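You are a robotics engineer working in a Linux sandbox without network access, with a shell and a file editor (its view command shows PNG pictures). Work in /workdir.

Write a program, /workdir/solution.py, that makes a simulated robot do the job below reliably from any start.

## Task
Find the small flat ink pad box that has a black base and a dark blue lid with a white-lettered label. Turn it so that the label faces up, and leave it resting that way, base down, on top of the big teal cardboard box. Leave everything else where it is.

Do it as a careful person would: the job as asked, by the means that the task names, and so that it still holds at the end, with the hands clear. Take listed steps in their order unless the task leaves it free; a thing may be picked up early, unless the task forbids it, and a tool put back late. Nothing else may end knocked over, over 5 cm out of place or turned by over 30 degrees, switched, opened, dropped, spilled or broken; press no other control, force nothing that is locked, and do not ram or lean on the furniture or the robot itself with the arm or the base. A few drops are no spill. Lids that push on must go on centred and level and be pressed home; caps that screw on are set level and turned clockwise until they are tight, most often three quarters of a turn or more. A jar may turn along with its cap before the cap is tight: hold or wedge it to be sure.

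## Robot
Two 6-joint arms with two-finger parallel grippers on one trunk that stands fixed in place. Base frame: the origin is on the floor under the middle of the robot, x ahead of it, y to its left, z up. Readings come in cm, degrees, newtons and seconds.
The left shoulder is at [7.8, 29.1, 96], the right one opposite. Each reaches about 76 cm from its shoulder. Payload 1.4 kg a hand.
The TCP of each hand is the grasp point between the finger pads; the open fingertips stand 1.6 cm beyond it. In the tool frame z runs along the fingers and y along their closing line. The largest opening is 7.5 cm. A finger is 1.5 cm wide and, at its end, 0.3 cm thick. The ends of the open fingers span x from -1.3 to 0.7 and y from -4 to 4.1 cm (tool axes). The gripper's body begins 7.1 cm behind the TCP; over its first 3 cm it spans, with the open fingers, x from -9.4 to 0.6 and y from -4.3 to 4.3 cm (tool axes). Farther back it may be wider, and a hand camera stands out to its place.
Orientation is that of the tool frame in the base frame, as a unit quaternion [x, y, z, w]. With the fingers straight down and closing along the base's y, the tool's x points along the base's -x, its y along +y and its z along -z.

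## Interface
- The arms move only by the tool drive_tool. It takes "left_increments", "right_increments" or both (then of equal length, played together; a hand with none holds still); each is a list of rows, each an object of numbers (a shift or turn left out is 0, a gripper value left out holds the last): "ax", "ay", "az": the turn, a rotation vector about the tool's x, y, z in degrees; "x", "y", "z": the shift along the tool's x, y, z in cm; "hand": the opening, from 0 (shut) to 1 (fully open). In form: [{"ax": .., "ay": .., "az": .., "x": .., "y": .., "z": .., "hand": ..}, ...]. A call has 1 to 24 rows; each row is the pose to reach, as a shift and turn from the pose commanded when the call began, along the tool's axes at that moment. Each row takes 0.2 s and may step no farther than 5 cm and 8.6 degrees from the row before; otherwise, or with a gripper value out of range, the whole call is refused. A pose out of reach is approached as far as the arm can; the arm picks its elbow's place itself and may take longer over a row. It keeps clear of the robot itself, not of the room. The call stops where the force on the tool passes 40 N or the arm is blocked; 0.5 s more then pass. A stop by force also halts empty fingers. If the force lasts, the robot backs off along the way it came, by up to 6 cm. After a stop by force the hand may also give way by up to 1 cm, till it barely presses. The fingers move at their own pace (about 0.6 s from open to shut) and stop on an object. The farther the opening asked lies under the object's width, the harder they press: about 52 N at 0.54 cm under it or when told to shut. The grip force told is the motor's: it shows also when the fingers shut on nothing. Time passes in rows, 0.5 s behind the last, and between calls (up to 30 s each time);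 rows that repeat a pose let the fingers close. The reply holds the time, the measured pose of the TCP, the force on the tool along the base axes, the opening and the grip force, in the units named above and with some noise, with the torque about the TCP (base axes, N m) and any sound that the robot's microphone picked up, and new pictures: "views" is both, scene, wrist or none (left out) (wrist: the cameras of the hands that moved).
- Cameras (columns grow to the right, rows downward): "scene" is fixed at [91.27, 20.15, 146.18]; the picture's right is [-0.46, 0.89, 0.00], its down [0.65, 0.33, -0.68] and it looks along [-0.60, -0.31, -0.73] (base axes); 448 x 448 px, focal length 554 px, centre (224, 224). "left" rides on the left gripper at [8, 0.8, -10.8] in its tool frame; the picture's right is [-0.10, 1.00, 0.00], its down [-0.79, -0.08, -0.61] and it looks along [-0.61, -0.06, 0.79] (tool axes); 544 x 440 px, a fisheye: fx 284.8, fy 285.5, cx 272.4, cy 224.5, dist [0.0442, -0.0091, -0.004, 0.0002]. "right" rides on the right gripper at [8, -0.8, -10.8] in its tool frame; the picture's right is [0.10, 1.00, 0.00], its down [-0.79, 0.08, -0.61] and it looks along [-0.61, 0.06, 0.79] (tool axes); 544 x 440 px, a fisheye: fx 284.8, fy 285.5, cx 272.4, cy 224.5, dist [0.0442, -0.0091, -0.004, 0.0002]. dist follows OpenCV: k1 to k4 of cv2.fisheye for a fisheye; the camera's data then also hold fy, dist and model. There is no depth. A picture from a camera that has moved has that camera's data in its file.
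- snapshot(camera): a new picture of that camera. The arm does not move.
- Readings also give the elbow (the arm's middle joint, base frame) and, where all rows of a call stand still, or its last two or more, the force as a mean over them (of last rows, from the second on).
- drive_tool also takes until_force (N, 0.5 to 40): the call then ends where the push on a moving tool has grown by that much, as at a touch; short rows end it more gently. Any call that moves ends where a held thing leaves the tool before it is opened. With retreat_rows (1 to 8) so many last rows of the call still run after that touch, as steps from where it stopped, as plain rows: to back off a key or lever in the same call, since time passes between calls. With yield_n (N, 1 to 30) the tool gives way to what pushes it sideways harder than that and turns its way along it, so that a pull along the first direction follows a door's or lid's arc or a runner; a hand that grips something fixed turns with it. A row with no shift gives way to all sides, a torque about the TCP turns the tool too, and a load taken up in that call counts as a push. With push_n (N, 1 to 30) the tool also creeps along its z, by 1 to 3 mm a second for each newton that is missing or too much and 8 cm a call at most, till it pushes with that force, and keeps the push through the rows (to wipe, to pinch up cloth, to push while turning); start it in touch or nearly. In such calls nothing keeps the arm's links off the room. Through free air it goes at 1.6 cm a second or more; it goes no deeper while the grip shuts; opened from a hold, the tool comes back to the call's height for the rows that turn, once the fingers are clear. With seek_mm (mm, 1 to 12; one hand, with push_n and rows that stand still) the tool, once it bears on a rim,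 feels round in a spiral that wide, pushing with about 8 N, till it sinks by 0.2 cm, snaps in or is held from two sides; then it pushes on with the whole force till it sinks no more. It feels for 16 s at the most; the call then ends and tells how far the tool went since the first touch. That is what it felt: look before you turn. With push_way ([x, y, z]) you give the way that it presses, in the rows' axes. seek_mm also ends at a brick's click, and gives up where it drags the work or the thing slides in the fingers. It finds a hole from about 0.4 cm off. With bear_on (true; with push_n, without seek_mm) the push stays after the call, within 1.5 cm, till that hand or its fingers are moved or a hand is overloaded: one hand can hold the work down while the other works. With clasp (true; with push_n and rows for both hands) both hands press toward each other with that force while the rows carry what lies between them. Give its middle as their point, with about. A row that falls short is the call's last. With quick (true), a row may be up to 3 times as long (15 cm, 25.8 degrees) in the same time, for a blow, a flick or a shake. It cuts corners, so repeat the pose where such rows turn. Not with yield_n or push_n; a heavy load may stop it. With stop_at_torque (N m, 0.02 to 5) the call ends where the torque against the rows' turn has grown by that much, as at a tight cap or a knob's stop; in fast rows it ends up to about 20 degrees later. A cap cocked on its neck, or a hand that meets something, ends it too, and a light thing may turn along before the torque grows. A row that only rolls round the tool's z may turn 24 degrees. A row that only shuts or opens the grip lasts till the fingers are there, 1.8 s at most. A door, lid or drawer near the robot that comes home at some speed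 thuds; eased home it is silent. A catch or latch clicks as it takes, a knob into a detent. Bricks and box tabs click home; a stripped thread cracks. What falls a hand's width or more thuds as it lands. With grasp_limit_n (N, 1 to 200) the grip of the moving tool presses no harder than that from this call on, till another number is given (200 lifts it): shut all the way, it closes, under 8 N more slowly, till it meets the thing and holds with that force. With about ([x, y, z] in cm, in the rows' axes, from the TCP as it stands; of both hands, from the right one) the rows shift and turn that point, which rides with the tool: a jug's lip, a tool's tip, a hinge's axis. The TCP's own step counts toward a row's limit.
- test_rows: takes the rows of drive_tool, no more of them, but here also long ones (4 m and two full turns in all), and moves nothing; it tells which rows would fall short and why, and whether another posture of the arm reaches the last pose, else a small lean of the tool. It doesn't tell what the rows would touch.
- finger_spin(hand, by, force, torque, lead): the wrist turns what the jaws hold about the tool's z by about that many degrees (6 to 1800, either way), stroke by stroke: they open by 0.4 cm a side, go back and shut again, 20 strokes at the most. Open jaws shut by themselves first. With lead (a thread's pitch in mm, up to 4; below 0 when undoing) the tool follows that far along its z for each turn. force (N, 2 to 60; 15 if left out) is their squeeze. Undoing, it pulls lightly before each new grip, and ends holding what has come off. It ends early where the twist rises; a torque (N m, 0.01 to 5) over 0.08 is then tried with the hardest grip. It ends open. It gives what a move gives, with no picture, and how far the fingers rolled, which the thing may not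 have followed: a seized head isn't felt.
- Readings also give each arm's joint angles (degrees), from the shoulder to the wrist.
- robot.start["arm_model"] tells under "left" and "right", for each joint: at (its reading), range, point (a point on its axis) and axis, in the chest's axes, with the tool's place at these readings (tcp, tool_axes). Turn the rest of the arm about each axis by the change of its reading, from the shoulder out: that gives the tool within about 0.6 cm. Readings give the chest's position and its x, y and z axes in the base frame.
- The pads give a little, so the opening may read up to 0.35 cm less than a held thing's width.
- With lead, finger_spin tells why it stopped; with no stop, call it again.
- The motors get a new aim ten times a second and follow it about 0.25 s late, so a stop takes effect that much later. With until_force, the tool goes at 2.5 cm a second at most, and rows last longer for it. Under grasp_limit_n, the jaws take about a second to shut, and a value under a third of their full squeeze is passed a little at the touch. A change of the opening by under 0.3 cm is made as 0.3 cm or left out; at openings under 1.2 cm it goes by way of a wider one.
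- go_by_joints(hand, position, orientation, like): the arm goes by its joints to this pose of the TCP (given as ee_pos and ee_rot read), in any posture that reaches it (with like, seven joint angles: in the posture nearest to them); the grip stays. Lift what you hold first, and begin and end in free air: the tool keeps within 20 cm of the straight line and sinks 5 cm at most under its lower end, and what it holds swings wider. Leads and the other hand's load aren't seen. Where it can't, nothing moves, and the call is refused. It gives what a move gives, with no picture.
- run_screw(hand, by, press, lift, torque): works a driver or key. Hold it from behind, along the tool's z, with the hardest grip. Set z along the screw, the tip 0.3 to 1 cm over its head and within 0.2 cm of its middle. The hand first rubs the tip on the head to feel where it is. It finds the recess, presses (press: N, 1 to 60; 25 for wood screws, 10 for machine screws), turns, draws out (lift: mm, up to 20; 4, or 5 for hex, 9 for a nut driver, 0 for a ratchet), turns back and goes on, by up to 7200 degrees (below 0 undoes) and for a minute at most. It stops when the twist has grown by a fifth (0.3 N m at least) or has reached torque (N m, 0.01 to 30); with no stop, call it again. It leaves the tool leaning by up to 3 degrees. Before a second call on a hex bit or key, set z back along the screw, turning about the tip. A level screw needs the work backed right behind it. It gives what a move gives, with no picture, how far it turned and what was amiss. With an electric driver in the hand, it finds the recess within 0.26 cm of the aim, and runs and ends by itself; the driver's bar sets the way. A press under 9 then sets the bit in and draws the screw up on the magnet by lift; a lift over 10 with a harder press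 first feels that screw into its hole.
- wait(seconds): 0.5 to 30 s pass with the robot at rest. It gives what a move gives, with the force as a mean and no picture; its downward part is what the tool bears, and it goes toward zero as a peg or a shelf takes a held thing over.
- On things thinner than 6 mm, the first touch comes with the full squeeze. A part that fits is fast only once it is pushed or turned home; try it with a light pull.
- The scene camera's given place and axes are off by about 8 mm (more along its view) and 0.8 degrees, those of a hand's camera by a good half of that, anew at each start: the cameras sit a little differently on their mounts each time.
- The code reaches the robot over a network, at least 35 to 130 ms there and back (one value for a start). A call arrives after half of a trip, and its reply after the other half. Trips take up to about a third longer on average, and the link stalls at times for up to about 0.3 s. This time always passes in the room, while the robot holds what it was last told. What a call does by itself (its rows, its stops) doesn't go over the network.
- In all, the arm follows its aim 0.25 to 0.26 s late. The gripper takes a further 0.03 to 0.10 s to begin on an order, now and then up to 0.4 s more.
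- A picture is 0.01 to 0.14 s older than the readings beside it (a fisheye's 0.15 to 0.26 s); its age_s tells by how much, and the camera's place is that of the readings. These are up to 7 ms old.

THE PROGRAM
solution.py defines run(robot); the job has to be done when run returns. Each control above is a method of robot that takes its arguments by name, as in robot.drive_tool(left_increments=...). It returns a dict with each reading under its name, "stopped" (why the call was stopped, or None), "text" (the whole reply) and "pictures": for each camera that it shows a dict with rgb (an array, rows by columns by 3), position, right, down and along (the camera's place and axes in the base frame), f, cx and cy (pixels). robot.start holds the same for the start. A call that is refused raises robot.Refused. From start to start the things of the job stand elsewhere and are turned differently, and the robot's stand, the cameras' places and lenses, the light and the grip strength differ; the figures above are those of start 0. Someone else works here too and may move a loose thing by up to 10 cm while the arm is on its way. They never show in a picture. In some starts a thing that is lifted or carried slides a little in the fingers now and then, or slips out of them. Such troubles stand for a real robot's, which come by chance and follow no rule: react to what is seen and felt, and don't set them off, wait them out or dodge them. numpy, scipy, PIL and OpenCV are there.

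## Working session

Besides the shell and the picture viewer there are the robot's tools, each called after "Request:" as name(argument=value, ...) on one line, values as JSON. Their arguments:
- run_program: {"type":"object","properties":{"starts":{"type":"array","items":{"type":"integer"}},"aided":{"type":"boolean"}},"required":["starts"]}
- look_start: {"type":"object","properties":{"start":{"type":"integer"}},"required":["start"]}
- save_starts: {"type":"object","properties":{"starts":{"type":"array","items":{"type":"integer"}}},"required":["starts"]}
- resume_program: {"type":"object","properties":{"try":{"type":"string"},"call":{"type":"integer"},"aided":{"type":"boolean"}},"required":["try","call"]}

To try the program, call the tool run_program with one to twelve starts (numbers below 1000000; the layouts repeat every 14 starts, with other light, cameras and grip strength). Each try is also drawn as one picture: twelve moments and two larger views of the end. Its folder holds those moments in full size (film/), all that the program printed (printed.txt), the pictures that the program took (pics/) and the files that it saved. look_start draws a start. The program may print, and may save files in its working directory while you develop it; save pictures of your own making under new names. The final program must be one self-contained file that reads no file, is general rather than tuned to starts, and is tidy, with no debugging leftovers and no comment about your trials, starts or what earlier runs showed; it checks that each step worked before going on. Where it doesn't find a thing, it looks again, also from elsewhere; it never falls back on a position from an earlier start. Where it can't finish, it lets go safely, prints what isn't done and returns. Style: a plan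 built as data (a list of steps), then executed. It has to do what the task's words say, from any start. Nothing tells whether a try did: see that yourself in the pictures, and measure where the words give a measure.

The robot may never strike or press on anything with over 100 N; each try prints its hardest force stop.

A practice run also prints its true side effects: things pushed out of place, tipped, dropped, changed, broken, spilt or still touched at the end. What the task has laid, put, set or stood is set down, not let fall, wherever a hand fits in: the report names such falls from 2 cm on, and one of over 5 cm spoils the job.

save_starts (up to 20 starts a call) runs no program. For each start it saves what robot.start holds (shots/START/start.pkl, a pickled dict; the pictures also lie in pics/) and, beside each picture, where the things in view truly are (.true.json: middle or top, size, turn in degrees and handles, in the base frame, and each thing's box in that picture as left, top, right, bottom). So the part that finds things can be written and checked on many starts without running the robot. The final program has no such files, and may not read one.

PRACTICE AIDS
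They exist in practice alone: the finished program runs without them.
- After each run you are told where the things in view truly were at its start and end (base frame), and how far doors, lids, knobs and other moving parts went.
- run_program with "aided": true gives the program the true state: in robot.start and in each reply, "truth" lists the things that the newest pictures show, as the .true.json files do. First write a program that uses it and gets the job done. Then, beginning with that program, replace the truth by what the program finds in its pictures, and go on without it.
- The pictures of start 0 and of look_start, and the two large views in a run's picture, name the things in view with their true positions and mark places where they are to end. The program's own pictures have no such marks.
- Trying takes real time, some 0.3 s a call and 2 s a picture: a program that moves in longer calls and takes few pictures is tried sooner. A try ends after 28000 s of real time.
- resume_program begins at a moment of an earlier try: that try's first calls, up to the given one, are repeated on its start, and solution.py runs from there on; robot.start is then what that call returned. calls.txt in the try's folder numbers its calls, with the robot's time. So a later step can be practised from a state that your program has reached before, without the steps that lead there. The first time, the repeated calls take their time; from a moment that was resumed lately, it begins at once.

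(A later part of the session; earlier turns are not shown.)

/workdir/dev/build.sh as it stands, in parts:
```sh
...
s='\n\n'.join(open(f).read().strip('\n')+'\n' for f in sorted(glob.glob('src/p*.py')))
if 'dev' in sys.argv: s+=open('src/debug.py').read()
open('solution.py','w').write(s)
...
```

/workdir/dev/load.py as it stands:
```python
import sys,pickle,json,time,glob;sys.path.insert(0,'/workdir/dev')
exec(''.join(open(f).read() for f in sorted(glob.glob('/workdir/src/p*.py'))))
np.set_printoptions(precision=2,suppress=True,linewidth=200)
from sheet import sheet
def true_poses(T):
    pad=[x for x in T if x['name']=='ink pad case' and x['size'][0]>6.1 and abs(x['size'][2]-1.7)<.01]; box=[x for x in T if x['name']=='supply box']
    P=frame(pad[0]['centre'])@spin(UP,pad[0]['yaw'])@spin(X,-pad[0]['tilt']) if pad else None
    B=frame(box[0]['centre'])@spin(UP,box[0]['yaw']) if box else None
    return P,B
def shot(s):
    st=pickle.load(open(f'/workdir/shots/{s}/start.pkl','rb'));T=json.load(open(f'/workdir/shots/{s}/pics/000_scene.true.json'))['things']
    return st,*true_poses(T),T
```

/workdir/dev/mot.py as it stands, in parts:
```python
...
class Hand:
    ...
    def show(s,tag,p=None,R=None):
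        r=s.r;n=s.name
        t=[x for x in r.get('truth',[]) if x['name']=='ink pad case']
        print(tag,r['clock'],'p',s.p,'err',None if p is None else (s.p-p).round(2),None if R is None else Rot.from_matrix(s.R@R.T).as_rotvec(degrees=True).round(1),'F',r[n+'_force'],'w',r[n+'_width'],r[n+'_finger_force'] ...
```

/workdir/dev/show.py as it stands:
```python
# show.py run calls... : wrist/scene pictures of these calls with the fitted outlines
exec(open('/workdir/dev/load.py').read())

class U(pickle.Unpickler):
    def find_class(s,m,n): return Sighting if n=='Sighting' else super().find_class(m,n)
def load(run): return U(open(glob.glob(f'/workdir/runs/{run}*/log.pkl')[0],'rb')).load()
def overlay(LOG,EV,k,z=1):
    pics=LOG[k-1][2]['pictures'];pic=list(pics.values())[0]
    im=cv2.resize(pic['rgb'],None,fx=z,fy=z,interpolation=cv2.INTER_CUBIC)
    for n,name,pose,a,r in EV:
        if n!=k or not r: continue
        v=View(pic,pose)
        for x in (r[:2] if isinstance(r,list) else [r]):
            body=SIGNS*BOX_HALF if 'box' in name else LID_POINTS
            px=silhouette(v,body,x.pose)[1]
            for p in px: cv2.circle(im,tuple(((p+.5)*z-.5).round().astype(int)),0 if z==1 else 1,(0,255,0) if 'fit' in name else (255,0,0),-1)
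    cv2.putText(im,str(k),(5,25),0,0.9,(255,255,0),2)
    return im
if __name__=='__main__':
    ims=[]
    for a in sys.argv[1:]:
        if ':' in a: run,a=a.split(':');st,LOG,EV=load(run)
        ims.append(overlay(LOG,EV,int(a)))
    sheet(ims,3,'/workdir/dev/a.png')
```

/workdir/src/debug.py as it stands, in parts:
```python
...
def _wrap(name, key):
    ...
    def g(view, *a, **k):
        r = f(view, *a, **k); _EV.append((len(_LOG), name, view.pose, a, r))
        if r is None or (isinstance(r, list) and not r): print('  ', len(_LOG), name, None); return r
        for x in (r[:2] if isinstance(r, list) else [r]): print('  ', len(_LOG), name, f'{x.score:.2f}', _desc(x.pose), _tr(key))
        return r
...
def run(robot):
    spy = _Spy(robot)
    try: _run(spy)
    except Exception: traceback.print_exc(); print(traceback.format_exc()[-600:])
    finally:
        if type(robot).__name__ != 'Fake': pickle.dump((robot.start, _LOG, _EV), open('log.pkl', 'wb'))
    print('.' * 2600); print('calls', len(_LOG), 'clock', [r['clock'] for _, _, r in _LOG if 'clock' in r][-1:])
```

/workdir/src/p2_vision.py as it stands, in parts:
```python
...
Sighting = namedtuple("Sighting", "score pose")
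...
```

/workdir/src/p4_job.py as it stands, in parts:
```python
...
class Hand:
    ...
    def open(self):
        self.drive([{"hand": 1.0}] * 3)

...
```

Request:
run_program(starts=[0,1,3,5], aided=true)

```text
start 0: the program crashed; ended at 71 s after 32 calls; force stops 0; side effects: none; picture: runs/008_start0/film.png
truly, at the start (base frame, cm): ink pad case middle [43.4, 12.3, 77.2], turned 135.0 degrees; supply box middle [65.8, -12.1, 79.5], turned 45.0 degrees; ink pad case middle [34.0, 16.9, 75.8], turned 45.0 degrees; clip box middle [46.0, 14.8, 76.7], turned 135.0 degrees; picture card middle [55.5, 33.6, 75.0], turned -35.0 degrees; reading glasses middle [44.2, 46.3, 77.1], turned -25.0 degrees; water jar middle [66.8, 25.8, 81.0], turned 45.0 degrees; paint pot middle [57.9, 41.2, 75.7], turned 45.0 degrees; paint pot middle [59.7, 39.2, 75.7], turned 45.0 degrees; paint pot middle [56.2, 43.2, 75.7], turned 45.0 degrees; paint pot middle [61.4, 37.2, 75.7], turned 45.0 degrees; paint pot middle [54.5, 45.2, 75.7], turned 45.0 degrees; paint pot middle [63.2, 35.2, 75.8], turned 45.0 degrees; gooseneck lamp power switch middle [38.4, 56.1, 78.7], turned to -7.0 degrees (shut -7.0, open 7.0)
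truly, at the end (base frame, cm): ink pad case middle [64.2, -13.8, 84.8], turned -17.0 degrees; supply box middle [65.8, -12.1, 79.5], turned 45.0 degrees; ink pad case middle [34.0, 16.9, 75.8], turned 45.0 degrees; reading glasses middle [44.2, 46.3, 77.1], turned -25.0 degrees; gooseneck lamp power switch middle [38.4, 56.1, 78.7], turned to -7.0 degrees (shut -7.0, open 7.0); gooseneck lamp middle [49.2, 60.5, 88.8], turned -45.0 degrees; clip box middle [46.0, 14.8, 76.7], turned 135.0 degrees; paint pot middle [54.5, 45.2, 75.7], turned 45.0 degrees; picture card middle [55.5, 33.6, 75.0], turned -35.0 degrees; paint pot middle [56.2, 43.2, 75.7], turned 45.0 degrees; number painting middle [64.0, 49.2, 95.3], turned -45.0 degrees
truly, parts that move: gooseneck lamp power switch turns from -7 (shut) to 7 (open) degrees: -7 at the start, -7 to -7 on the way, -7 at the end
yaw 163 on box [-2.4  0.   1.1] slack 3.5 gap 5.5 4 grasp [0.02 0.52 1.21] slant 44
   slide [-2.66 -0.75  2.48] miss [-0.08 -0.04 -0.01] 0.6 43.7
   22 fit_pad 1.00 [ 64.3 -13.7  86.6] tilt 2.2 yaw 164 | true [64.0, -13.9, 87.1] 3 165
   22 box_sighting 0.85 [ 66.2 -12.   79. ] tilt 0.0 yaw 43 | true [65.8, -12.1, 79.5] 0 45
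   22 fit_box 1.00 [ 66.1 -12.   79.1] tilt 0.4 yaw 43 | true [65.8, -12.1, 79.5] 0 45
   place True [ 64.3 -13.6  84.5] tilt 0.0 yaw 163 on box [-2.4  0.   0.8] slack 2.3 gap 2.1 2 grasp [0.09 0.48 1.09] slant 44
set the pad down
    23 ['push_n', 'push_way'] 47.9 [64.26, -13.97, 85.56] 6.15 24.7 [-5.1, 0.4, 3.5]
   24 fit_pad 1.00 [ 64.5 -13.5  84.6] tilt 2.6 yaw 164 | true [64.3, -13.7, 85.0] 4 165
let go and withdraw
   slide [ 2.19  0.17 -5.05] miss [-2.03 -0.77  1.99] 3.3 52.3
find the box and the pad
   29 box_sighting 0.98 [ 67.  -11.8  79.2] tilt 0.0 yaw 43 | true [65.8, -12.1, 79.5] 0 45
   29 fit_box 1.00 [ 66.8 -11.8  79.4] tilt 1.4 yaw 43 | true [65.8, -12.1, 79.5] 0 45
   29 pad_sightings 0.69 [ 64.9 -13.9  84.2] tilt 0.0 yaw 161 | true [64.2, -13.8, 84.8] 0 163
   29 pad_sightings 0.65 [65.3 34.1 75. ] tilt 0.0 yaw 46 | true [64.2, -13.8, 84.8] 0 163
   29 fit_pad 1.00 [ 65.  -13.9  84.2] tilt 1.6 yaw 161 | true [64.2, -13.8, 84.8] 0 163
   29 fit_pad 0.00 [65.3 34.1 75. ] tilt 0.0 yaw 46 | true [64.2, -13.8, 84.8] 0 163
   31 box_sighting 0.93 [ 66.4 -12.   79.1] tilt 0.0 yaw 42 | true [65.8, -12.1, 79.5] 0 45
   31 fit_box 0.99 [ 66.3 -12.1  79.3] tilt 0.5 yaw 43 | true [65.8, -12.1, 79.5] 0 45
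   31 pad_sightings 0.65 [ 64.8 -13.8  84.4] tilt 0.0 yaw 161 | true [64.2, -13.8, 84.8] 0 163
   31 pad_sightings 0.55 [65.7 35.2 74.5] tilt 0.0 yaw 61 | true [64.2, -13.8, 84.8] 0 163
   31 fit_pad 1.00 [ 64.8 -13.8  84.4] tilt 0.7 yaw 161 | true [64.2, -13.8, 84.8] 0 163
draw the hands clear
Done: the ink pad lies label up on the teal box.
Traceback (most recent call last):
  File "solution.py", line 1158, in run
    if type(robot).__name__ != 'Fake': pickle.dump((robot.start, _LOG, _EV), open('log.pkl', 'wb'))
                                       ~~~~~~~~~~~^^^^^^^^^^^^^^^^^^^^^^^^^^^^^^^^^^^^^^^^^^^^^^^^^
_pickle.PicklingError: Can't pickle <class '<run_path>.Sighting'>: import of module '<run_path>' failed

start 1: the program crashed; ended at 137 s after 64 calls; force stops 0; side effects: none; picture: runs/008_start1/film.png
truly, at the start (base frame, cm): ink pad case middle [64.4, 13.0, 77.2], turned 90.0 degrees; supply box middle [58.9, -11.8, 79.5], turned -31.0 degrees; ink pad case middle [61.0, 28.0, 75.8], turned 0.0 degrees; clip box middle [68.0, 13.0, 76.7], turned 90.0 degrees
truly, at the end (base frame, cm): ink pad case middle [58.5, -12.5, 84.8], turned -137.0 degrees; supply box middle [58.8, -11.8, 79.5], turned -31.0 degrees
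 172
   50 box_sighting 0.83 [ 58.9 -11.4  79.2] tilt 0.0 yaw 152 | true [58.9, -11.8, 79.5] 0 149
   50 fit_box 1.00 [ 58.9 -11.4  79.3] tilt 0.7 yaw 152 | true [58.9, -11.8, 79.5] 0 149
   place True [ 58.8 -11.4  84.6] tilt 0.0 yaw 44 on box [0.  0.  0.8] slack 13.7 gap 2.4 131 grasp [-0.12  0.42  1.26] slant 36
   54 fit_pad 0.95 [ 58.8 -11.7  86. ] tilt 3.0 yaw 44 | true [58.4, -12.2, 86.5] 11 41
   54 box_sighting 0.85 [ 58.9 -11.3  79. ] tilt 0.0 yaw 152 | true [58.9, -11.8, 79.5] 0 149
   54 fit_box 1.00 [ 58.7 -11.5  79.2] tilt 3.7 yaw 152 | true [58.9, -11.8, 79.5] 0 149
   place True [ 59.3 -11.3  84.8] tilt 5.0 yaw 44 on box [-0.   0.   1.1] slack 13.6 gap 1.4 1 grasp [-0.03  0.56  1.78] slant 36
set the pad down
    55 ['push_n', 'push_way'] 114.6 [58.7, -11.54, 86.7] 6.15 25.2 [0.0, 0.2, 4.3]
   56 fit_pad 1.00 [ 59.3 -11.8  85. ] tilt 7.6 yaw 44 | true [58.8, -12.3, 85.5] 11 41
let go and withdraw
   slide [ 1.85 -0.45 -5.32] miss [-1.35  0.83  1.88] 2.9 119.0
find the box and the pad
   61 box_sighting 0.98 [ 59.9 -11.   79.1] tilt 0.0 yaw 152 | true [58.8, -11.8, 79.5] 0 149
   61 fit_box 0.98 [ 59.8 -11.   79.2] tilt 1.5 yaw 153 | true [58.8, -11.8, 79.5] 0 149
   61 pad_sightings 0.80 [ 58.5 -12.2  84.5] tilt 0.0 yaw 47 | true [58.5, -12.5, 84.8] 0 43
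   61 pad_sightings 0.50 [85.8 24.4 76.3] tilt 135.0 yaw 150 | true [58.5, -12.5, 84.8] 0 43
   61 fit_pad 1.00 [ 59.  -11.9  84.2] tilt 2.3 yaw 47 | true [58.5, -12.5, 84.8] 0 43
   63 box_sighting 0.98 [ 59.3 -12.   79. ] tilt 0.0 yaw 153 | true [58.8, -11.8, 79.5] 0 149
   63 fit_box 0.85 [ 59.4 -11.9  78.9] tilt 1.9 yaw 153 | true [58.8, -11.8, 79.5] 0 149
   63 pad_sightings 0.76 [ 59.  -12.8  83.9] tilt 0.0 yaw 47 | true [58.5, -12.5, 84.8] 0 43
   63 fit_pad 1.00 [ 59.  -12.9  84. ] tilt 2.4 yaw 46 | true [58.5, -12.5, 84.8] 0 43
draw the hands clear
Done: the ink pad lies label up on the teal box.
Traceback (most recent call last):
  File "solution.py", line 1158, in run
    if type(robot).__name__ != 'Fake': pickle.dump((robot.start, _LOG, _EV), open('log.pkl', 'wb'))
                                       ~~~~~~~~~~~^^^^^^^^^^^^^^^^^^^^^^^^^^^^^^^^^^^^^^^^^^^^^^^^^
_pickle.PicklingError: Can't pickle <class '<run_path>.Sighting'>: import of module '<run_path>' failed

start 3: the program crashed; ended at 85 s after 41 calls; force stops 0; side effects: none; picture: runs/008_start3/film.png
truly, at the start (base frame, cm): ink pad case middle [61.8, -1.0, 77.2], turned 45.0 degrees; supply box middle [51.2, -7.6, 79.5], turned 158.0 degrees; filled resin mould middle [52.3, -35.4, 75.8], turned -135.0 degrees; filled resin mould middle [58.7, -29.0, 75.8], turned -135.0 degrees; kraft gift box middle [42.4, -43.8, 76.5], turned -135.0 degrees; clip box middle [64.3, -3.5, 76.7], turned 45.0 degrees
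truly, at the end (base frame, cm): ink pad case middle [50.4, -7.4, 84.8], turned 171.0 degrees; supply box middle [51.2, -7.6, 79.5], turned 157.0 degrees; wooden plaque middle [33.9, -53.0, 75.6], turned -135.0 degrees; kraft gift box middle [42.4, -43.8, 76.5], turned -135.0 degrees; separated paint bottle middle [42.1, -56.2, 80.0], turned -135.0 degrees; gift box lid middle [26.5, -62.6, 76.0], turned -135.0 degrees; filled resin mould middle [52.3, -35.4, 75.8], turned -135.0 degrees; separated paint bottle middle [48.8, -55.9, 80.0], turned -135.0 degrees; wooden rosette middle [31.8, -68.6, 75.4], turned -135.0 degrees; badge front middle [17.0, -70.7, 75.4], turned -135.0 degrees
5
   30 fit_pad 0.84 [50.3 -7.2 86.5] tilt 4.7 yaw 168 | true [50.0, -7.1, 87.4] 6 169
   30 fit_pad 0.86 [50.3 -7.2 86.5] tilt 4.7 yaw 168 | true [50.0, -7.1, 87.4] 6 169
   30 box_sighting 0.82 [51.6 -7.8 79. ] tilt 0.0 yaw 156 | true [51.2, -7.6, 79.5] 0 158
   30 fit_box 1.00 [51.5 -7.7 79. ] tilt 0.1 yaw 156 | true [51.2, -7.6, 79.5] 0 158
   place True [50.4 -7.2 84.7] tilt 5.0 yaw 168 on box [-1.2 -0.   1.1] slack 10.0 gap 1.9 1 grasp [0.09 0.41 1.55] slant 40
set the pad down
    31 ['push_n', 'push_way'] 54.8 [50.73, -7.11, 85.82] 6.14 24.4 [-0.9, 0.8, 2.4]
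   32 fit_pad 0.95 [50.8 -7.5 84.6] tilt 6.1 yaw 168 | true [50.4, -7.4, 85.3] 8 169
let go and withdraw
   slide [ 1.96 -0.41 -5.23] miss [-1.36  0.78  1.82] 2.4 59.3
find the box and the pad
   37 box_sighting 0.98 [52.2 -6.8 78.1] tilt 0.0 yaw 156 | true [51.2, -7.6, 79.5] 0 157
   37 fit_box 0.83 [52.  -6.7 78.2] tilt 0.4 yaw 156 | true [51.2, -7.6, 79.5] 0 157
   37 pad_sightings 0.72 [51.4 -6.5 83.4] tilt 0.0 yaw 170 | true [50.4, -7.4, 84.8] 0 171
   37 pad_sightings 0.61 [ 83.7 -20.   74. ] tilt 0.0 yaw 138 | true [50.4, -7.4, 84.8] 0 171
   37 fit_pad 1.00 [51.7 -6.7 83.2] tilt 1.8 yaw 170 | true [50.4, -7.4, 84.8] 0 171
   37 fit_pad 0.00 [ 83.7 -20.   74. ] tilt 0.0 yaw 138 | true [50.4, -7.4, 84.8] 0 171
   40 box_sighting 0.99 [51.7 -7.1 79. ] tilt 0.0 yaw 162 | true [51.2, -7.6, 79.5] 0 157
   40 fit_box 1.00 [51.6 -7.1 79.1] tilt 0.4 yaw 161 | true [51.2, -7.6, 79.5] 0 157
   40 pad_sightings 0.79 [51.1 -6.7 84. ] tilt 0.0 yaw 174 | true [50.4, -7.4, 84.8] 0 171
   40 pad_sightings 0.63 [ 83.4 -18.1  75.3] tilt 30.0 yaw 151 | true [50.4, -7.4, 84.8] 0 171
   40 fit_pad 1.00 [51.4 -6.5 83.8] tilt 3.8 yaw 173 | true [50.4, -7.4, 84.8] 0 171
   40 fit_pad 0.65 [ 81.9 -17.4  75.5] tilt 23.5 yaw 153 | true [50.4, -7.4, 84.8] 0 171
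draw the hands clear
Done: the ink pad lies label up on the teal box.
Traceback (most recent call last):
  File "solution.py", line 1158, in run
    if type(robot).__name__ != 'Fake': pickle.dump((robot.start, _LOG, _EV), open('log.pkl', 'wb'))
                                       ~~~~~~~~~~~^^^^^^^^^^^^^^^^^^^^^^^^^^^^^^^^^^^^^^^^^^^^^^^^^
_pickle.PicklingError: Can't pickle <class '<run_path>.Sighting'>: import of module '<run_path>' failed

start 5: the program crashed; ended at 131 s after 62 calls; force stops 0; side effects: none; picture: runs/008_start5/film.png
truly, at the start (base frame, cm): ink pad case middle [65.4, 2.5, 77.2], turned 45.0 degrees; supply box middle [52.5, -18.2, 79.5], turned 62.0 degrees; kraft gift box middle [46.0, -40.3, 76.5], turned -135.0 degrees; filled resin mould middle [55.9, -31.8, 75.8], turned -135.0 degrees; wooden plaque middle [37.5, -49.5, 75.6], turned -135.0 degrees; filled resin mould middle [62.2, -25.5, 75.8], turned -135.0 degrees; separated paint bottle middle [45.6, -52.7, 80.0], turned -135.0 degrees; separated paint bottle middle [52.3, -52.3, 80.0], turned -135.0 degrees; gift box lid middle [30.1, -59.0, 76.0], turned -135.0 degrees
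truly, at the end (base frame, cm): ink pad case middle [53.0, -18.7, 84.8], turned -178.0 degrees; supply box middle [52.5, -18.2, 79.5], turned 62.0 degrees; wooden plaque middle [37.5, -49.5, 75.6], turned -135.0 degrees; gift box lid middle [30.1, -59.0, 76.0], turned -135.0 degrees; kraft gift box middle [46.0, -40.3, 76.5], turned -135.0 degrees; separated paint bottle middle [45.6, -52.7, 80.0], turned -135.0 degrees; separated paint bottle middle [52.3, -52.3, 80.0], turned -135.0 degrees; badge front middle [20.5, -67.2, 75.4], turned -135.0 degrees; wooden rosette middle [35.4, -65.1, 75.4], turned -135.0 degrees; filled resin mould middle [55.9, -31.8, 75.8], turned -135.0 degrees; badge front middle [24.7, -71.4, 75.4], turned -135.0 degrees
truly, parts that move: resin lamp power switch turns from -7 (shut) to 7 (open) degrees: -7 at the start, -7 to -7 on the way, -7 at the end; resin lamp start button slides from 0 (shut) to 2 (open) mm: -0 at the start, -0 to -0 on the way, -0 at the end
t_box 0.75 [ 52.7 -18.7  79.4] tilt 2.0 yaw 66 | true [52.5, -18.2, 79.5] 0 62
   place True [ 52.8 -18.4  84.7] tilt 0.0 yaw 6 on box [0.  0.  0.8] slack 58.1 gap 2.8 4 grasp [0.08 0.   1.25] slant -38
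   slide [0.77 0.16 0.7 ] miss [ 0.34 -0.32  0.15] 0.4 108.5
   53 fit_pad 0.90 [ 52.6 -18.7  86.2] tilt 0.3 yaw 5 | true [52.3, -18.8, 86.3] 1 2
   53 box_sighting 0.96 [ 52.8 -18.2  79.3] tilt 0.0 yaw 67 | true [52.5, -18.2, 79.5] 0 62
   53 fit_box 0.80 [ 52.6 -18.2  79.4] tilt 0.4 yaw 66 | true [52.5, -18.2, 79.5] 0 62
   place True [ 52.7 -18.2  84.7] tilt 0.0 yaw 6 on box [0.  0.  0.8] slack 57.8 gap 1.6 1 grasp [0.08 0.   1.25] slant -38
set the pad down
    54 ['push_n', 'push_way'] 112.9 [53.3, -18.56, 86.02] 4.35 26.9 [0.7, -0.8, 5.0]
   55 fit_pad 0.90 [ 53.3 -18.5  84.8] tilt 1.3 yaw 5 | true [52.9, -18.7, 84.9] 2 2
let go and withdraw
   slide [-1.88  0.   -5.34] miss [ 1.36 -0.03  1.04] 1.6 117.4
find the box and the pad
   59 box_sighting 0.94 [ 52.9 -17.   79.1] tilt 0.0 yaw 66 | true [52.5, -18.2, 79.5] 0 62
   59 fit_box 0.90 [ 52.8 -17.   79.2] tilt 0.3 yaw 66 | true [52.5, -18.2, 79.5] 0 62
   59 pad_sightings 0.89 [ 53.5 -17.5  84.4] tilt 0.0 yaw 5 | true [53.0, -18.7, 84.8] 0 2
   59 pad_sightings 0.85 [ 52.  -17.9  85.7] tilt 0.0 yaw 4 | true [53.0, -18.7, 84.8] 0 2
   59 fit_pad 1.00 [ 53.6 -17.5  84.5] tilt 1.3 yaw 6 | true [53.0, -18.7, 84.8] 0 2
   59 fit_pad 1.00 [ 53.5 -17.5  84.6] tilt 1.3 yaw 6 | true [53.0, -18.7, 84.8] 0 2
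   61 box_sighting 0.92 [ 53.1 -17.9  79.2] tilt 0.0 yaw 67 | true [52.5, -18.2, 79.5] 0 62
   61 fit_box 0.89 [ 53.  -17.8  79.3] tilt 0.3 yaw 66 | true [52.5, -18.2, 79.5] 0 62
   61 pad_sightings 0.81 [ 53.6 -18.3  84.5] tilt 0.0 yaw 6 | true [53.0, -18.7, 84.8] 0 2
   61 fit_pad 1.00 [ 53.5 -18.2  84.6] tilt 0.9 yaw 6 | true [53.0, -18.7, 84.8] 0 2
draw the hands clear
Done: the ink pad lies label up on the teal box.
Traceback (most recent call last):
  File "solution.py", line 1158, in run
    if type(robot).__name__ != 'Fake': pickle.dump((robot.start, _LOG, _EV), open('log.pkl', 'wb'))
                                       ~~~~~~~~~~~^^^^^^^^^^^^^^^^^^^^^^^^^^^^^^^^^^^^^^^^^^^^^^^^^
_pickle.PicklingError: Can't pickle <class '<run_path>.Sighting'>: import of module '<run_path>' failed
```

```bash
cd /workdir && python - <<'E'
s=open('src/debug.py').read()
s=s.replace("_EV.append((len(_LOG), name, view.pose, a, r))","_EV.append((len(_LOG), name, view.pose, a, [tuple(x) for x in (r if isinstance(r, list) else [r] if r else [])]))")
s=s.replace("    finally:\n        if type(robot).__name__ != 'Fake': pickle.dump((robot.start, _LOG, _EV), open('log.pkl', 'wb'))","    try:\n        if type(robot).__name__ != 'Fake': pickle.dump((robot.start, _LOG, _EV), open('log.pkl', 'wb'))\n    except Exception as e: print(e)")
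open('src/debug.py','w').write(s)
s=open('dev/show.py').read()
s=s.replace("for x in (r[:2] if isinstance(r,list) else [r]):","for x in map(Sighting._make,r[:2]):")
open('dev/show.py','w').write(s)
E
cat > dev/lg.sh <<'E'
#!/bin/bash
# lg.sh RUN [from to]
grep -v -e '^\.\.\.' -e '_sighting' /workdir/runs/$1/printed.txt | cut -c1-150 | sed -e 's/  */ /g' | sed -n "${2:-1},${3:-400}p"
E
chmod +x dev/lg.sh; dev/lg.sh 008_start1 1 85; echo; dev/lg.sh 008_start3 1 45
```

```text
find the box and the pad
 4 fit_box 1.00 [ 59.8 -11.9 78.7] tilt 1.6 yaw 150 | true [58.9, -11.8, 79.5] 0 149
 4 fit_pad 1.00 [64.5 13.8 76.6] tilt 86.1 yaw 91 | true [64.4, 13.0, 77.2] 83 90
 6 fit_box 1.00 [ 59.9 -11.8 79. ] tilt 0.4 yaw 150 | true [58.9, -11.8, 79.5] 0 149
 6 fit_pad 1.00 [65.1 13.4 76.5] tilt 83.1 yaw 91 | true [64.4, 13.0, 77.2] 83 90
choose a hand and a grasp
 route left sag [ 1.1 -1.7 0. ] cost 21.4 slant 44 span 6.2 stops 5760 table 74.2 1.2s
come near the pad
 8 fit_pad 1.00 [64.9 13.3 76.7] tilt 83.3 yaw 91 | true [64.4, 13.0, 77.2] 83 90
line up with the pad
 slide [1.14 0.17 2.94] miss [0.52 0.07 0.01] 0.8 20.1
 10 fit_pad 1.00 [65. 13.3 76.7] tilt 83.5 yaw 91 | true [64.4, 13.0, 77.2] 83 90
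come close to the pad
 slide [-0.58 -0.08 2.17] miss [-0.06 -0.07 0.04] 0.4 22.3
 12 fit_pad 1.00 [64.9 13.3 76.7] tilt 83.3 yaw 91 | true [64.4, 13.0, 77.2] 83 90
put the fingers round the pad
 slide [0.1 0.01 2.73] miss [-0.03 -0.12 -0.02] 0.4 24.8
 14 fit_pad 0.97 [64.9 13.2 76.8] tilt 82.9 yaw 91 | true [64.4, 13.0, 77.2] 83 90
grip the pad
 15 ['grasp_limit_n'] 27.5 [64.14, 13.17, 77.31] 6.12 25.6 [-3.9, 1.8, 1.9]
lift the pad
 slide [-0.95 -0.01 -4.16] miss [1.13 0.33 1.2 ] 1.2 29.3
 17 fit_pad 1.00 [62.8 13.5 79. ] tilt 83.0 yaw 92 | true [62.5, 13.5, 79.3] 82 90
carry the pad over its place
 place False [58. 6. 76.4] tilt 90.0 yaw 105 on box slack 29.6 gap 9.4 15 grasp [-0.05 0.4 0.76] slant 45
 19 fit_pad 1.00 [58.1 5.8 82.4] tilt 90.1 yaw 104 | true [57.6, 5.7, 82.8] 89 103
 place False [58. 6. 76.4] tilt 90.0 yaw 105 on box slack 28.3 gap 6.0 2 grasp [-0.02 0.92 0.88] slant 45
lower the pad
 place False [58. 6. 76.4] tilt 90.0 yaw 105 on box slack 28.3 gap 6.0 2 grasp [-0.02 0.92 0.88] slant 45
 slide [2.35 0.14 2.21] miss [0.17 0.22 0.11] 0.3 37.1
 21 fit_pad 1.00 [57.8 6.2 79.1] tilt 89.9 yaw 106 | true [57.4, 6.1, 79.4] 89 104
 place False [58. 6. 76.4] tilt 90.0 yaw 105 on box slack 28.9 gap 2.7 1 grasp [-0.04 0.88 0.81] slant 45
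set the pad down
 22 ['push_n', 'push_way'] 41.3 [57.83, 5.61, 77.71] 6.12 25.2 [-2.1, 0.3, 3.9]
 23 fit_pad 1.00 [58.7 5.8 76.8] tilt 91.6 yaw 106 | true [58.3, 5.7, 77.3] 91 104
let go and withdraw
 slide [-2.19 -0.03 -5.05] miss [1.67 0.29 1.23] 2.0 45.8
find the box and the pad
 27 fit_box 1.00 [ 59.9 -11.2 79. ] tilt 0.2 yaw 150 | true [58.9, -11.8, 79.5] 0 149
 27 fit_pad 1.00 [59.4 6.7 76.6] tilt 82.3 yaw 104 | true [58.4, 5.9, 77.2] 83 103
 29 fit_box 1.00 [ 59.9 -11.4 79. ] tilt 0.2 yaw 150 | true [58.9, -11.8, 79.5] 0 149
 29 fit_pad 1.00 [59.2 6.5 76.6] tilt 81.9 yaw 105 | true [58.4, 5.9, 77.2] 83 103
choose a hand and a grasp
 route right sag [0. 0. 0.] cost 8.2 slant 36 span 6.2 stops 5760 table 74.3 1.1s
come near the pad
 34 fit_pad 1.00 [58.9 6.3 77. ] tilt 82.1 yaw 106 | true [58.4, 5.9, 77.2] 83 103
line up with the pad
 slide [ 0.65 -0.52 3.42] miss [ 0.64 0.09 -0.09] 0.5 73.4
 36 fit_pad 1.00 [59. 6.1 77.1] tilt 82.1 yaw 106 | true [58.4, 5.9, 77.2] 83 103
come close to the pad
 slide [-0.59 -0.36 2.23] miss [-0.25 0.24 0.07] 0.6 75.6
 38 fit_pad 0.94 [59. 5.9 77.2] tilt 81.8 yaw 106 | true [58.4, 5.9, 77.2] 83 103
 slide [ 0.21 -0.35 -0.13] miss [-0.04 -0.16 0.22] 0.2 77.5
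 40 fit_pad 0.94 [59. 6. 77.1] tilt 81.3 yaw 106 | true [58.4, 5.9, 77.2] 83 103
put the fingers round the pad
 slide [0.05 0.2 2.55] miss [-0.11 0.01 -0.2 ] 0.3 79.8
 42 fit_pad 1.00 [59. 6. 77.2] tilt 81.2 yaw 105 | true [58.4, 5.9, 77.2] 83 103
grip the pad
 43 ['grasp_limit_n'] 82.4 [57.86, 5.64, 77.78] 6.15 25.1 [-2.3, -1.3, 1.0]
lift the pad
 slide [-1.06 -0.07 -4.06] miss [ 1.33 -0.32 1.06] 1.2 84.2
 45 fit_pad 1.00 [56.7 5.1 79.1] tilt 80.6 yaw 106 | true [56.4, 4.7, 79.0] 82 103
carry the pad over its place
 place True [ 58.9 -10.8 84.6] tilt 5.0 yaw 174 on box [1.2 0. 1.1] slack 13.5 gap 17.3 128 grasp [0.03 0.39 1.18] slant 37
 48 fit_pad 0.79 [ 58.7 -10.7 89.7] tilt 8.2 yaw 174 | true [58.7, -11.0, 90.1] 5 171
 48 fit_pad 0.80 [ 58.7 -10.7 89.7] tilt 8.2 yaw 174 | true [58.7, -11.0, 90.1] 5 171
 48 fit_box 0.91 [ 59.1 -11.5 79.3] tilt 1.2 yaw 152 | true [58.9, -11.8, 79.5] 0 149
 place True [ 57.8 -10.9 84.9] tilt 5.0 yaw 176 on box [1.2 0. 1.1] slack 14.6 gap 4.9 3 grasp [-0.05 0.41 1.27] slant 36
lower the pad
 place True [ 57.8 -10.9 84.9] tilt 5.0 yaw 176 on box [1.2 0. 1.1] slack 14.6 gap 4.9 3 grasp [-0.05 0.41 1.27] slant 36
 slide [-2.03 -0.85 2.28] miss [ 0.28 0.17 -0.19] 0.7 96.1
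 50 fit_pad 0.88 [ 58. -10.8 87. ] tilt 6.5 yaw 175 | true [58.2, -11.1, 87.3] 3 172
 50 fit_box 1.00 [ 58.9 -11.4 79.3] tilt 0.7 yaw 152 | true [58.9, -11.8, 79.5] 0 149
 place True [ 58.8 -11.4 84.6] tilt 0.0 yaw 44 on box [0. 0. 0.8] slack 13.7 gap 2.4 131 grasp [-0.12 0.42 1.26] slant 36
 54 fit_pad 0.95 [ 58.8 -11.7 86. ] tilt 3.0 yaw 44 | true [58.4, -12.2, 86.5] 11 41
 54 fit_box 1.00 [ 58.7 -11.5 79.2] tilt 3.7 yaw 152 | true [58.9, -11.8, 79.5] 0 149
 place True [ 59.3 -11.3 84.8] tilt 5.0 yaw 44 on box [-0. 0. 1.1] slack 13.6 gap 1.4 1 grasp [-0.03 0.56 1.78] slant 36
set the pad down
 55 ['push_n', 'push_way'] 114.6 [58.7, -11.54, 86.7] 6.15 25.2 [0.0, 0.2, 4.3]
 56 fit_pad 1.00 [ 59.3 -11.8 85. ] tilt 7.6 yaw 44 | true [58.8, -12.3, 85.5] 11 41
let go and withdraw
 slide [ 1.85 -0.45 -5.32] miss [-1.35 0.83 1.88] 2.9 119.0
find the box and the pad
 61 fit_box 0.98 [ 59.8 -11. 79.2] tilt 1.5 yaw 153 | true [58.8, -11.8, 79.5] 0 149
 61 fit_pad 1.00 [ 59. -11.9 84.2] tilt 2.3 yaw 47 | true [58.5, -12.5, 84.8] 0 43

find the box and the pad
 4 fit_box 0.83 [51.5 -6.9 77.3] tilt 1.0 yaw 157 | true [51.2, -7.6, 79.5] 0 158
 4 fit_pad 1.00 [62.6 0.1 75.4] tilt 81.1 yaw 43 | true [61.8, -1.0, 77.2] 83 45
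 6 fit_box 0.95 [51.6 -7.1 78. ] tilt 2.0 yaw 157 | true [51.2, -7.6, 79.5] 0 158
 6 fit_pad 1.00 [62.4 -0.8 76.2] tilt 85.4 yaw 44 | true [61.8, -1.0, 77.2] 83 45
 6 fit_pad 0.00 [ 83.2 -20.9 74.2] tilt 0.0 yaw 130 | true [61.8, -1.0, 77.2] 83 45
choose a hand and a grasp
 route left sag [-2. -1.8 0. ] cost 11.3 slant 40 span 6.2 stops 5760 table 74.0 1.5s
come near the pad
 8 fit_pad 1.00 [62.3 -1. 76.3] tilt 84.9 yaw 44 | true [61.8, -1.0, 77.2] 83 45
line up with the pad
 slide [ 0.66 -0.59 3.07] miss [ 0.39 -0.04 0.15] 0.5 20.7
 10 fit_pad 1.00 [62.4 -1. 76.4] tilt 84.9 yaw 43 | true [61.8, -1.0, 77.2] 83 45
come close to the pad
 slide [-0.46 0.11 2.01] miss [ 0.02 -0.07 -0.09] 0.2 22.9
 12 fit_pad 0.97 [62.4 -1.1 76.5] tilt 84.6 yaw 43 | true [61.8, -1.0, 77.2] 83 45
put the fingers round the pad
 slide [-0.09 0.08 2.88] miss [ 0.02 0.08 -0.07] 0.4 25.3
 14 fit_pad 0.99 [62.5 -1.1 76.5] tilt 83.7 yaw 44 | true [61.8, -1.0, 77.2] 83 45
grip the pad
 15 ['grasp_limit_n'] 28.0 [61.79, -0.23, 77.01] 6.14 24.2 [-0.6, 0.4, 0.2]
lift the pad
 slide [-1.05 -0. -4.07] miss [ 1.21 -0.32 0.96] 1.2 29.9
 17 fit_pad 1.00 [60.7 0.4 78.6] tilt 83.3 yaw 44 | true [60.0, 0.2, 79.2] 81 45
carry the pad over its place
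 place True [50.6 -7. 84. ] tilt 5.0 yaw 169 on box [-1.2 -0. 1.1] slack 8.7 gap 13.6 136 grasp [-0. 0.33 1.09] slant 40
 20 fit_pad 0.79 [50.7 -6.7 88.2] tilt 7.1 yaw 169 | true [50.3, -6.6, 89.4] 6 170
 20 fit_pad 0.79 [50.7 -6.7 88.2] tilt 7.2 yaw 169 | true [50.3, -6.6, 89.4] 6 170
 20 fit_box 1.00 [51.6 -7.7 79. ] tilt 0.3 yaw 156 | true [51.2, -7.6, 79.5] 0 158
 place True [50.4 -7.2 84.6] tilt 5.0 yaw 168 on box [-1.2 -0. 1.1] slack 7.9 gap 3.6 2 grasp [0.21 0.45 1.79] slant 40
lower the pad
 place True [50.4 -7.2 84.6] tilt 5.0 yaw 168 on box [-1.2 -0. 1.1] slack 7.9 gap 3.6 2 grasp [0.21 0.45 1.79] slant 40
 slide [-0.74 0.17 1.72] miss [ 0.12 0.1 -0.27] 0.7 41.9
 22 fit_pad 0.81 [50.3 -7.1 86.8] tilt 5.7 yaw 169 | true [50.1, -6.9, 87.8] 4 170
 22 fit_pad 0.82 [50.3 -7.1 86.8] tilt 5.7 yaw 169 | true [50.1, -6.9, 87.8] 4 170
 22 fit_box 1.00 [51.5 -7.8 79. ] tilt 0.2 yaw 156 | true [51.2, -7.6, 79.5] 0 158
 place True [49.3 -6.8 84.7] tilt 5.0 yaw 168 on box [-2.4 -0. 1.1] slack 11.0 gap 2.3 1 grasp [0.24 0.44 1.71] slant 40
 slide [-0.2 1.04 0.15] miss [-0.24 -0.19 0.44] 0.4 44.0
 24 fit_pad 0.79 [49.5 -6.9 86.1] tilt 4.0 yaw 167 | true [49.3, -6.8, 87.0] 3 169
 24 fit_pad 0.80 [49.5 -6.9 86.1] tilt 4.0 yaw 167 | true [49.3, -6.8, 87.0] 3 169
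 24 fit_box 1.00 [51.5 -7.8 79.1] tilt 0.1 yaw 156 | true [51.2, -7.6, 79.5] 0 158
 place True [50.4 -7.3 84.7] tilt 5.0 yaw 168 on box [-1.2 -0. 1.1] slack 8.1 gap 1.7 1 grasp [0.16 0.41 1.55] slant 40
 slide [ 0.32 -0.88 -0.14] miss [ 0.2 0.06 -0.24] 0.5 46.1
 26 fit_pad 0.86 [50.2 -7.3 86.7] tilt 5.0 yaw 168 | true [49.9, -7.2, 87.7] 4 169
 26 fit_box 1.00 [51.6 -7.7 79.1] tilt 0.1 yaw 156 | true [51.2, -7.6, 79.5] 0 158
```

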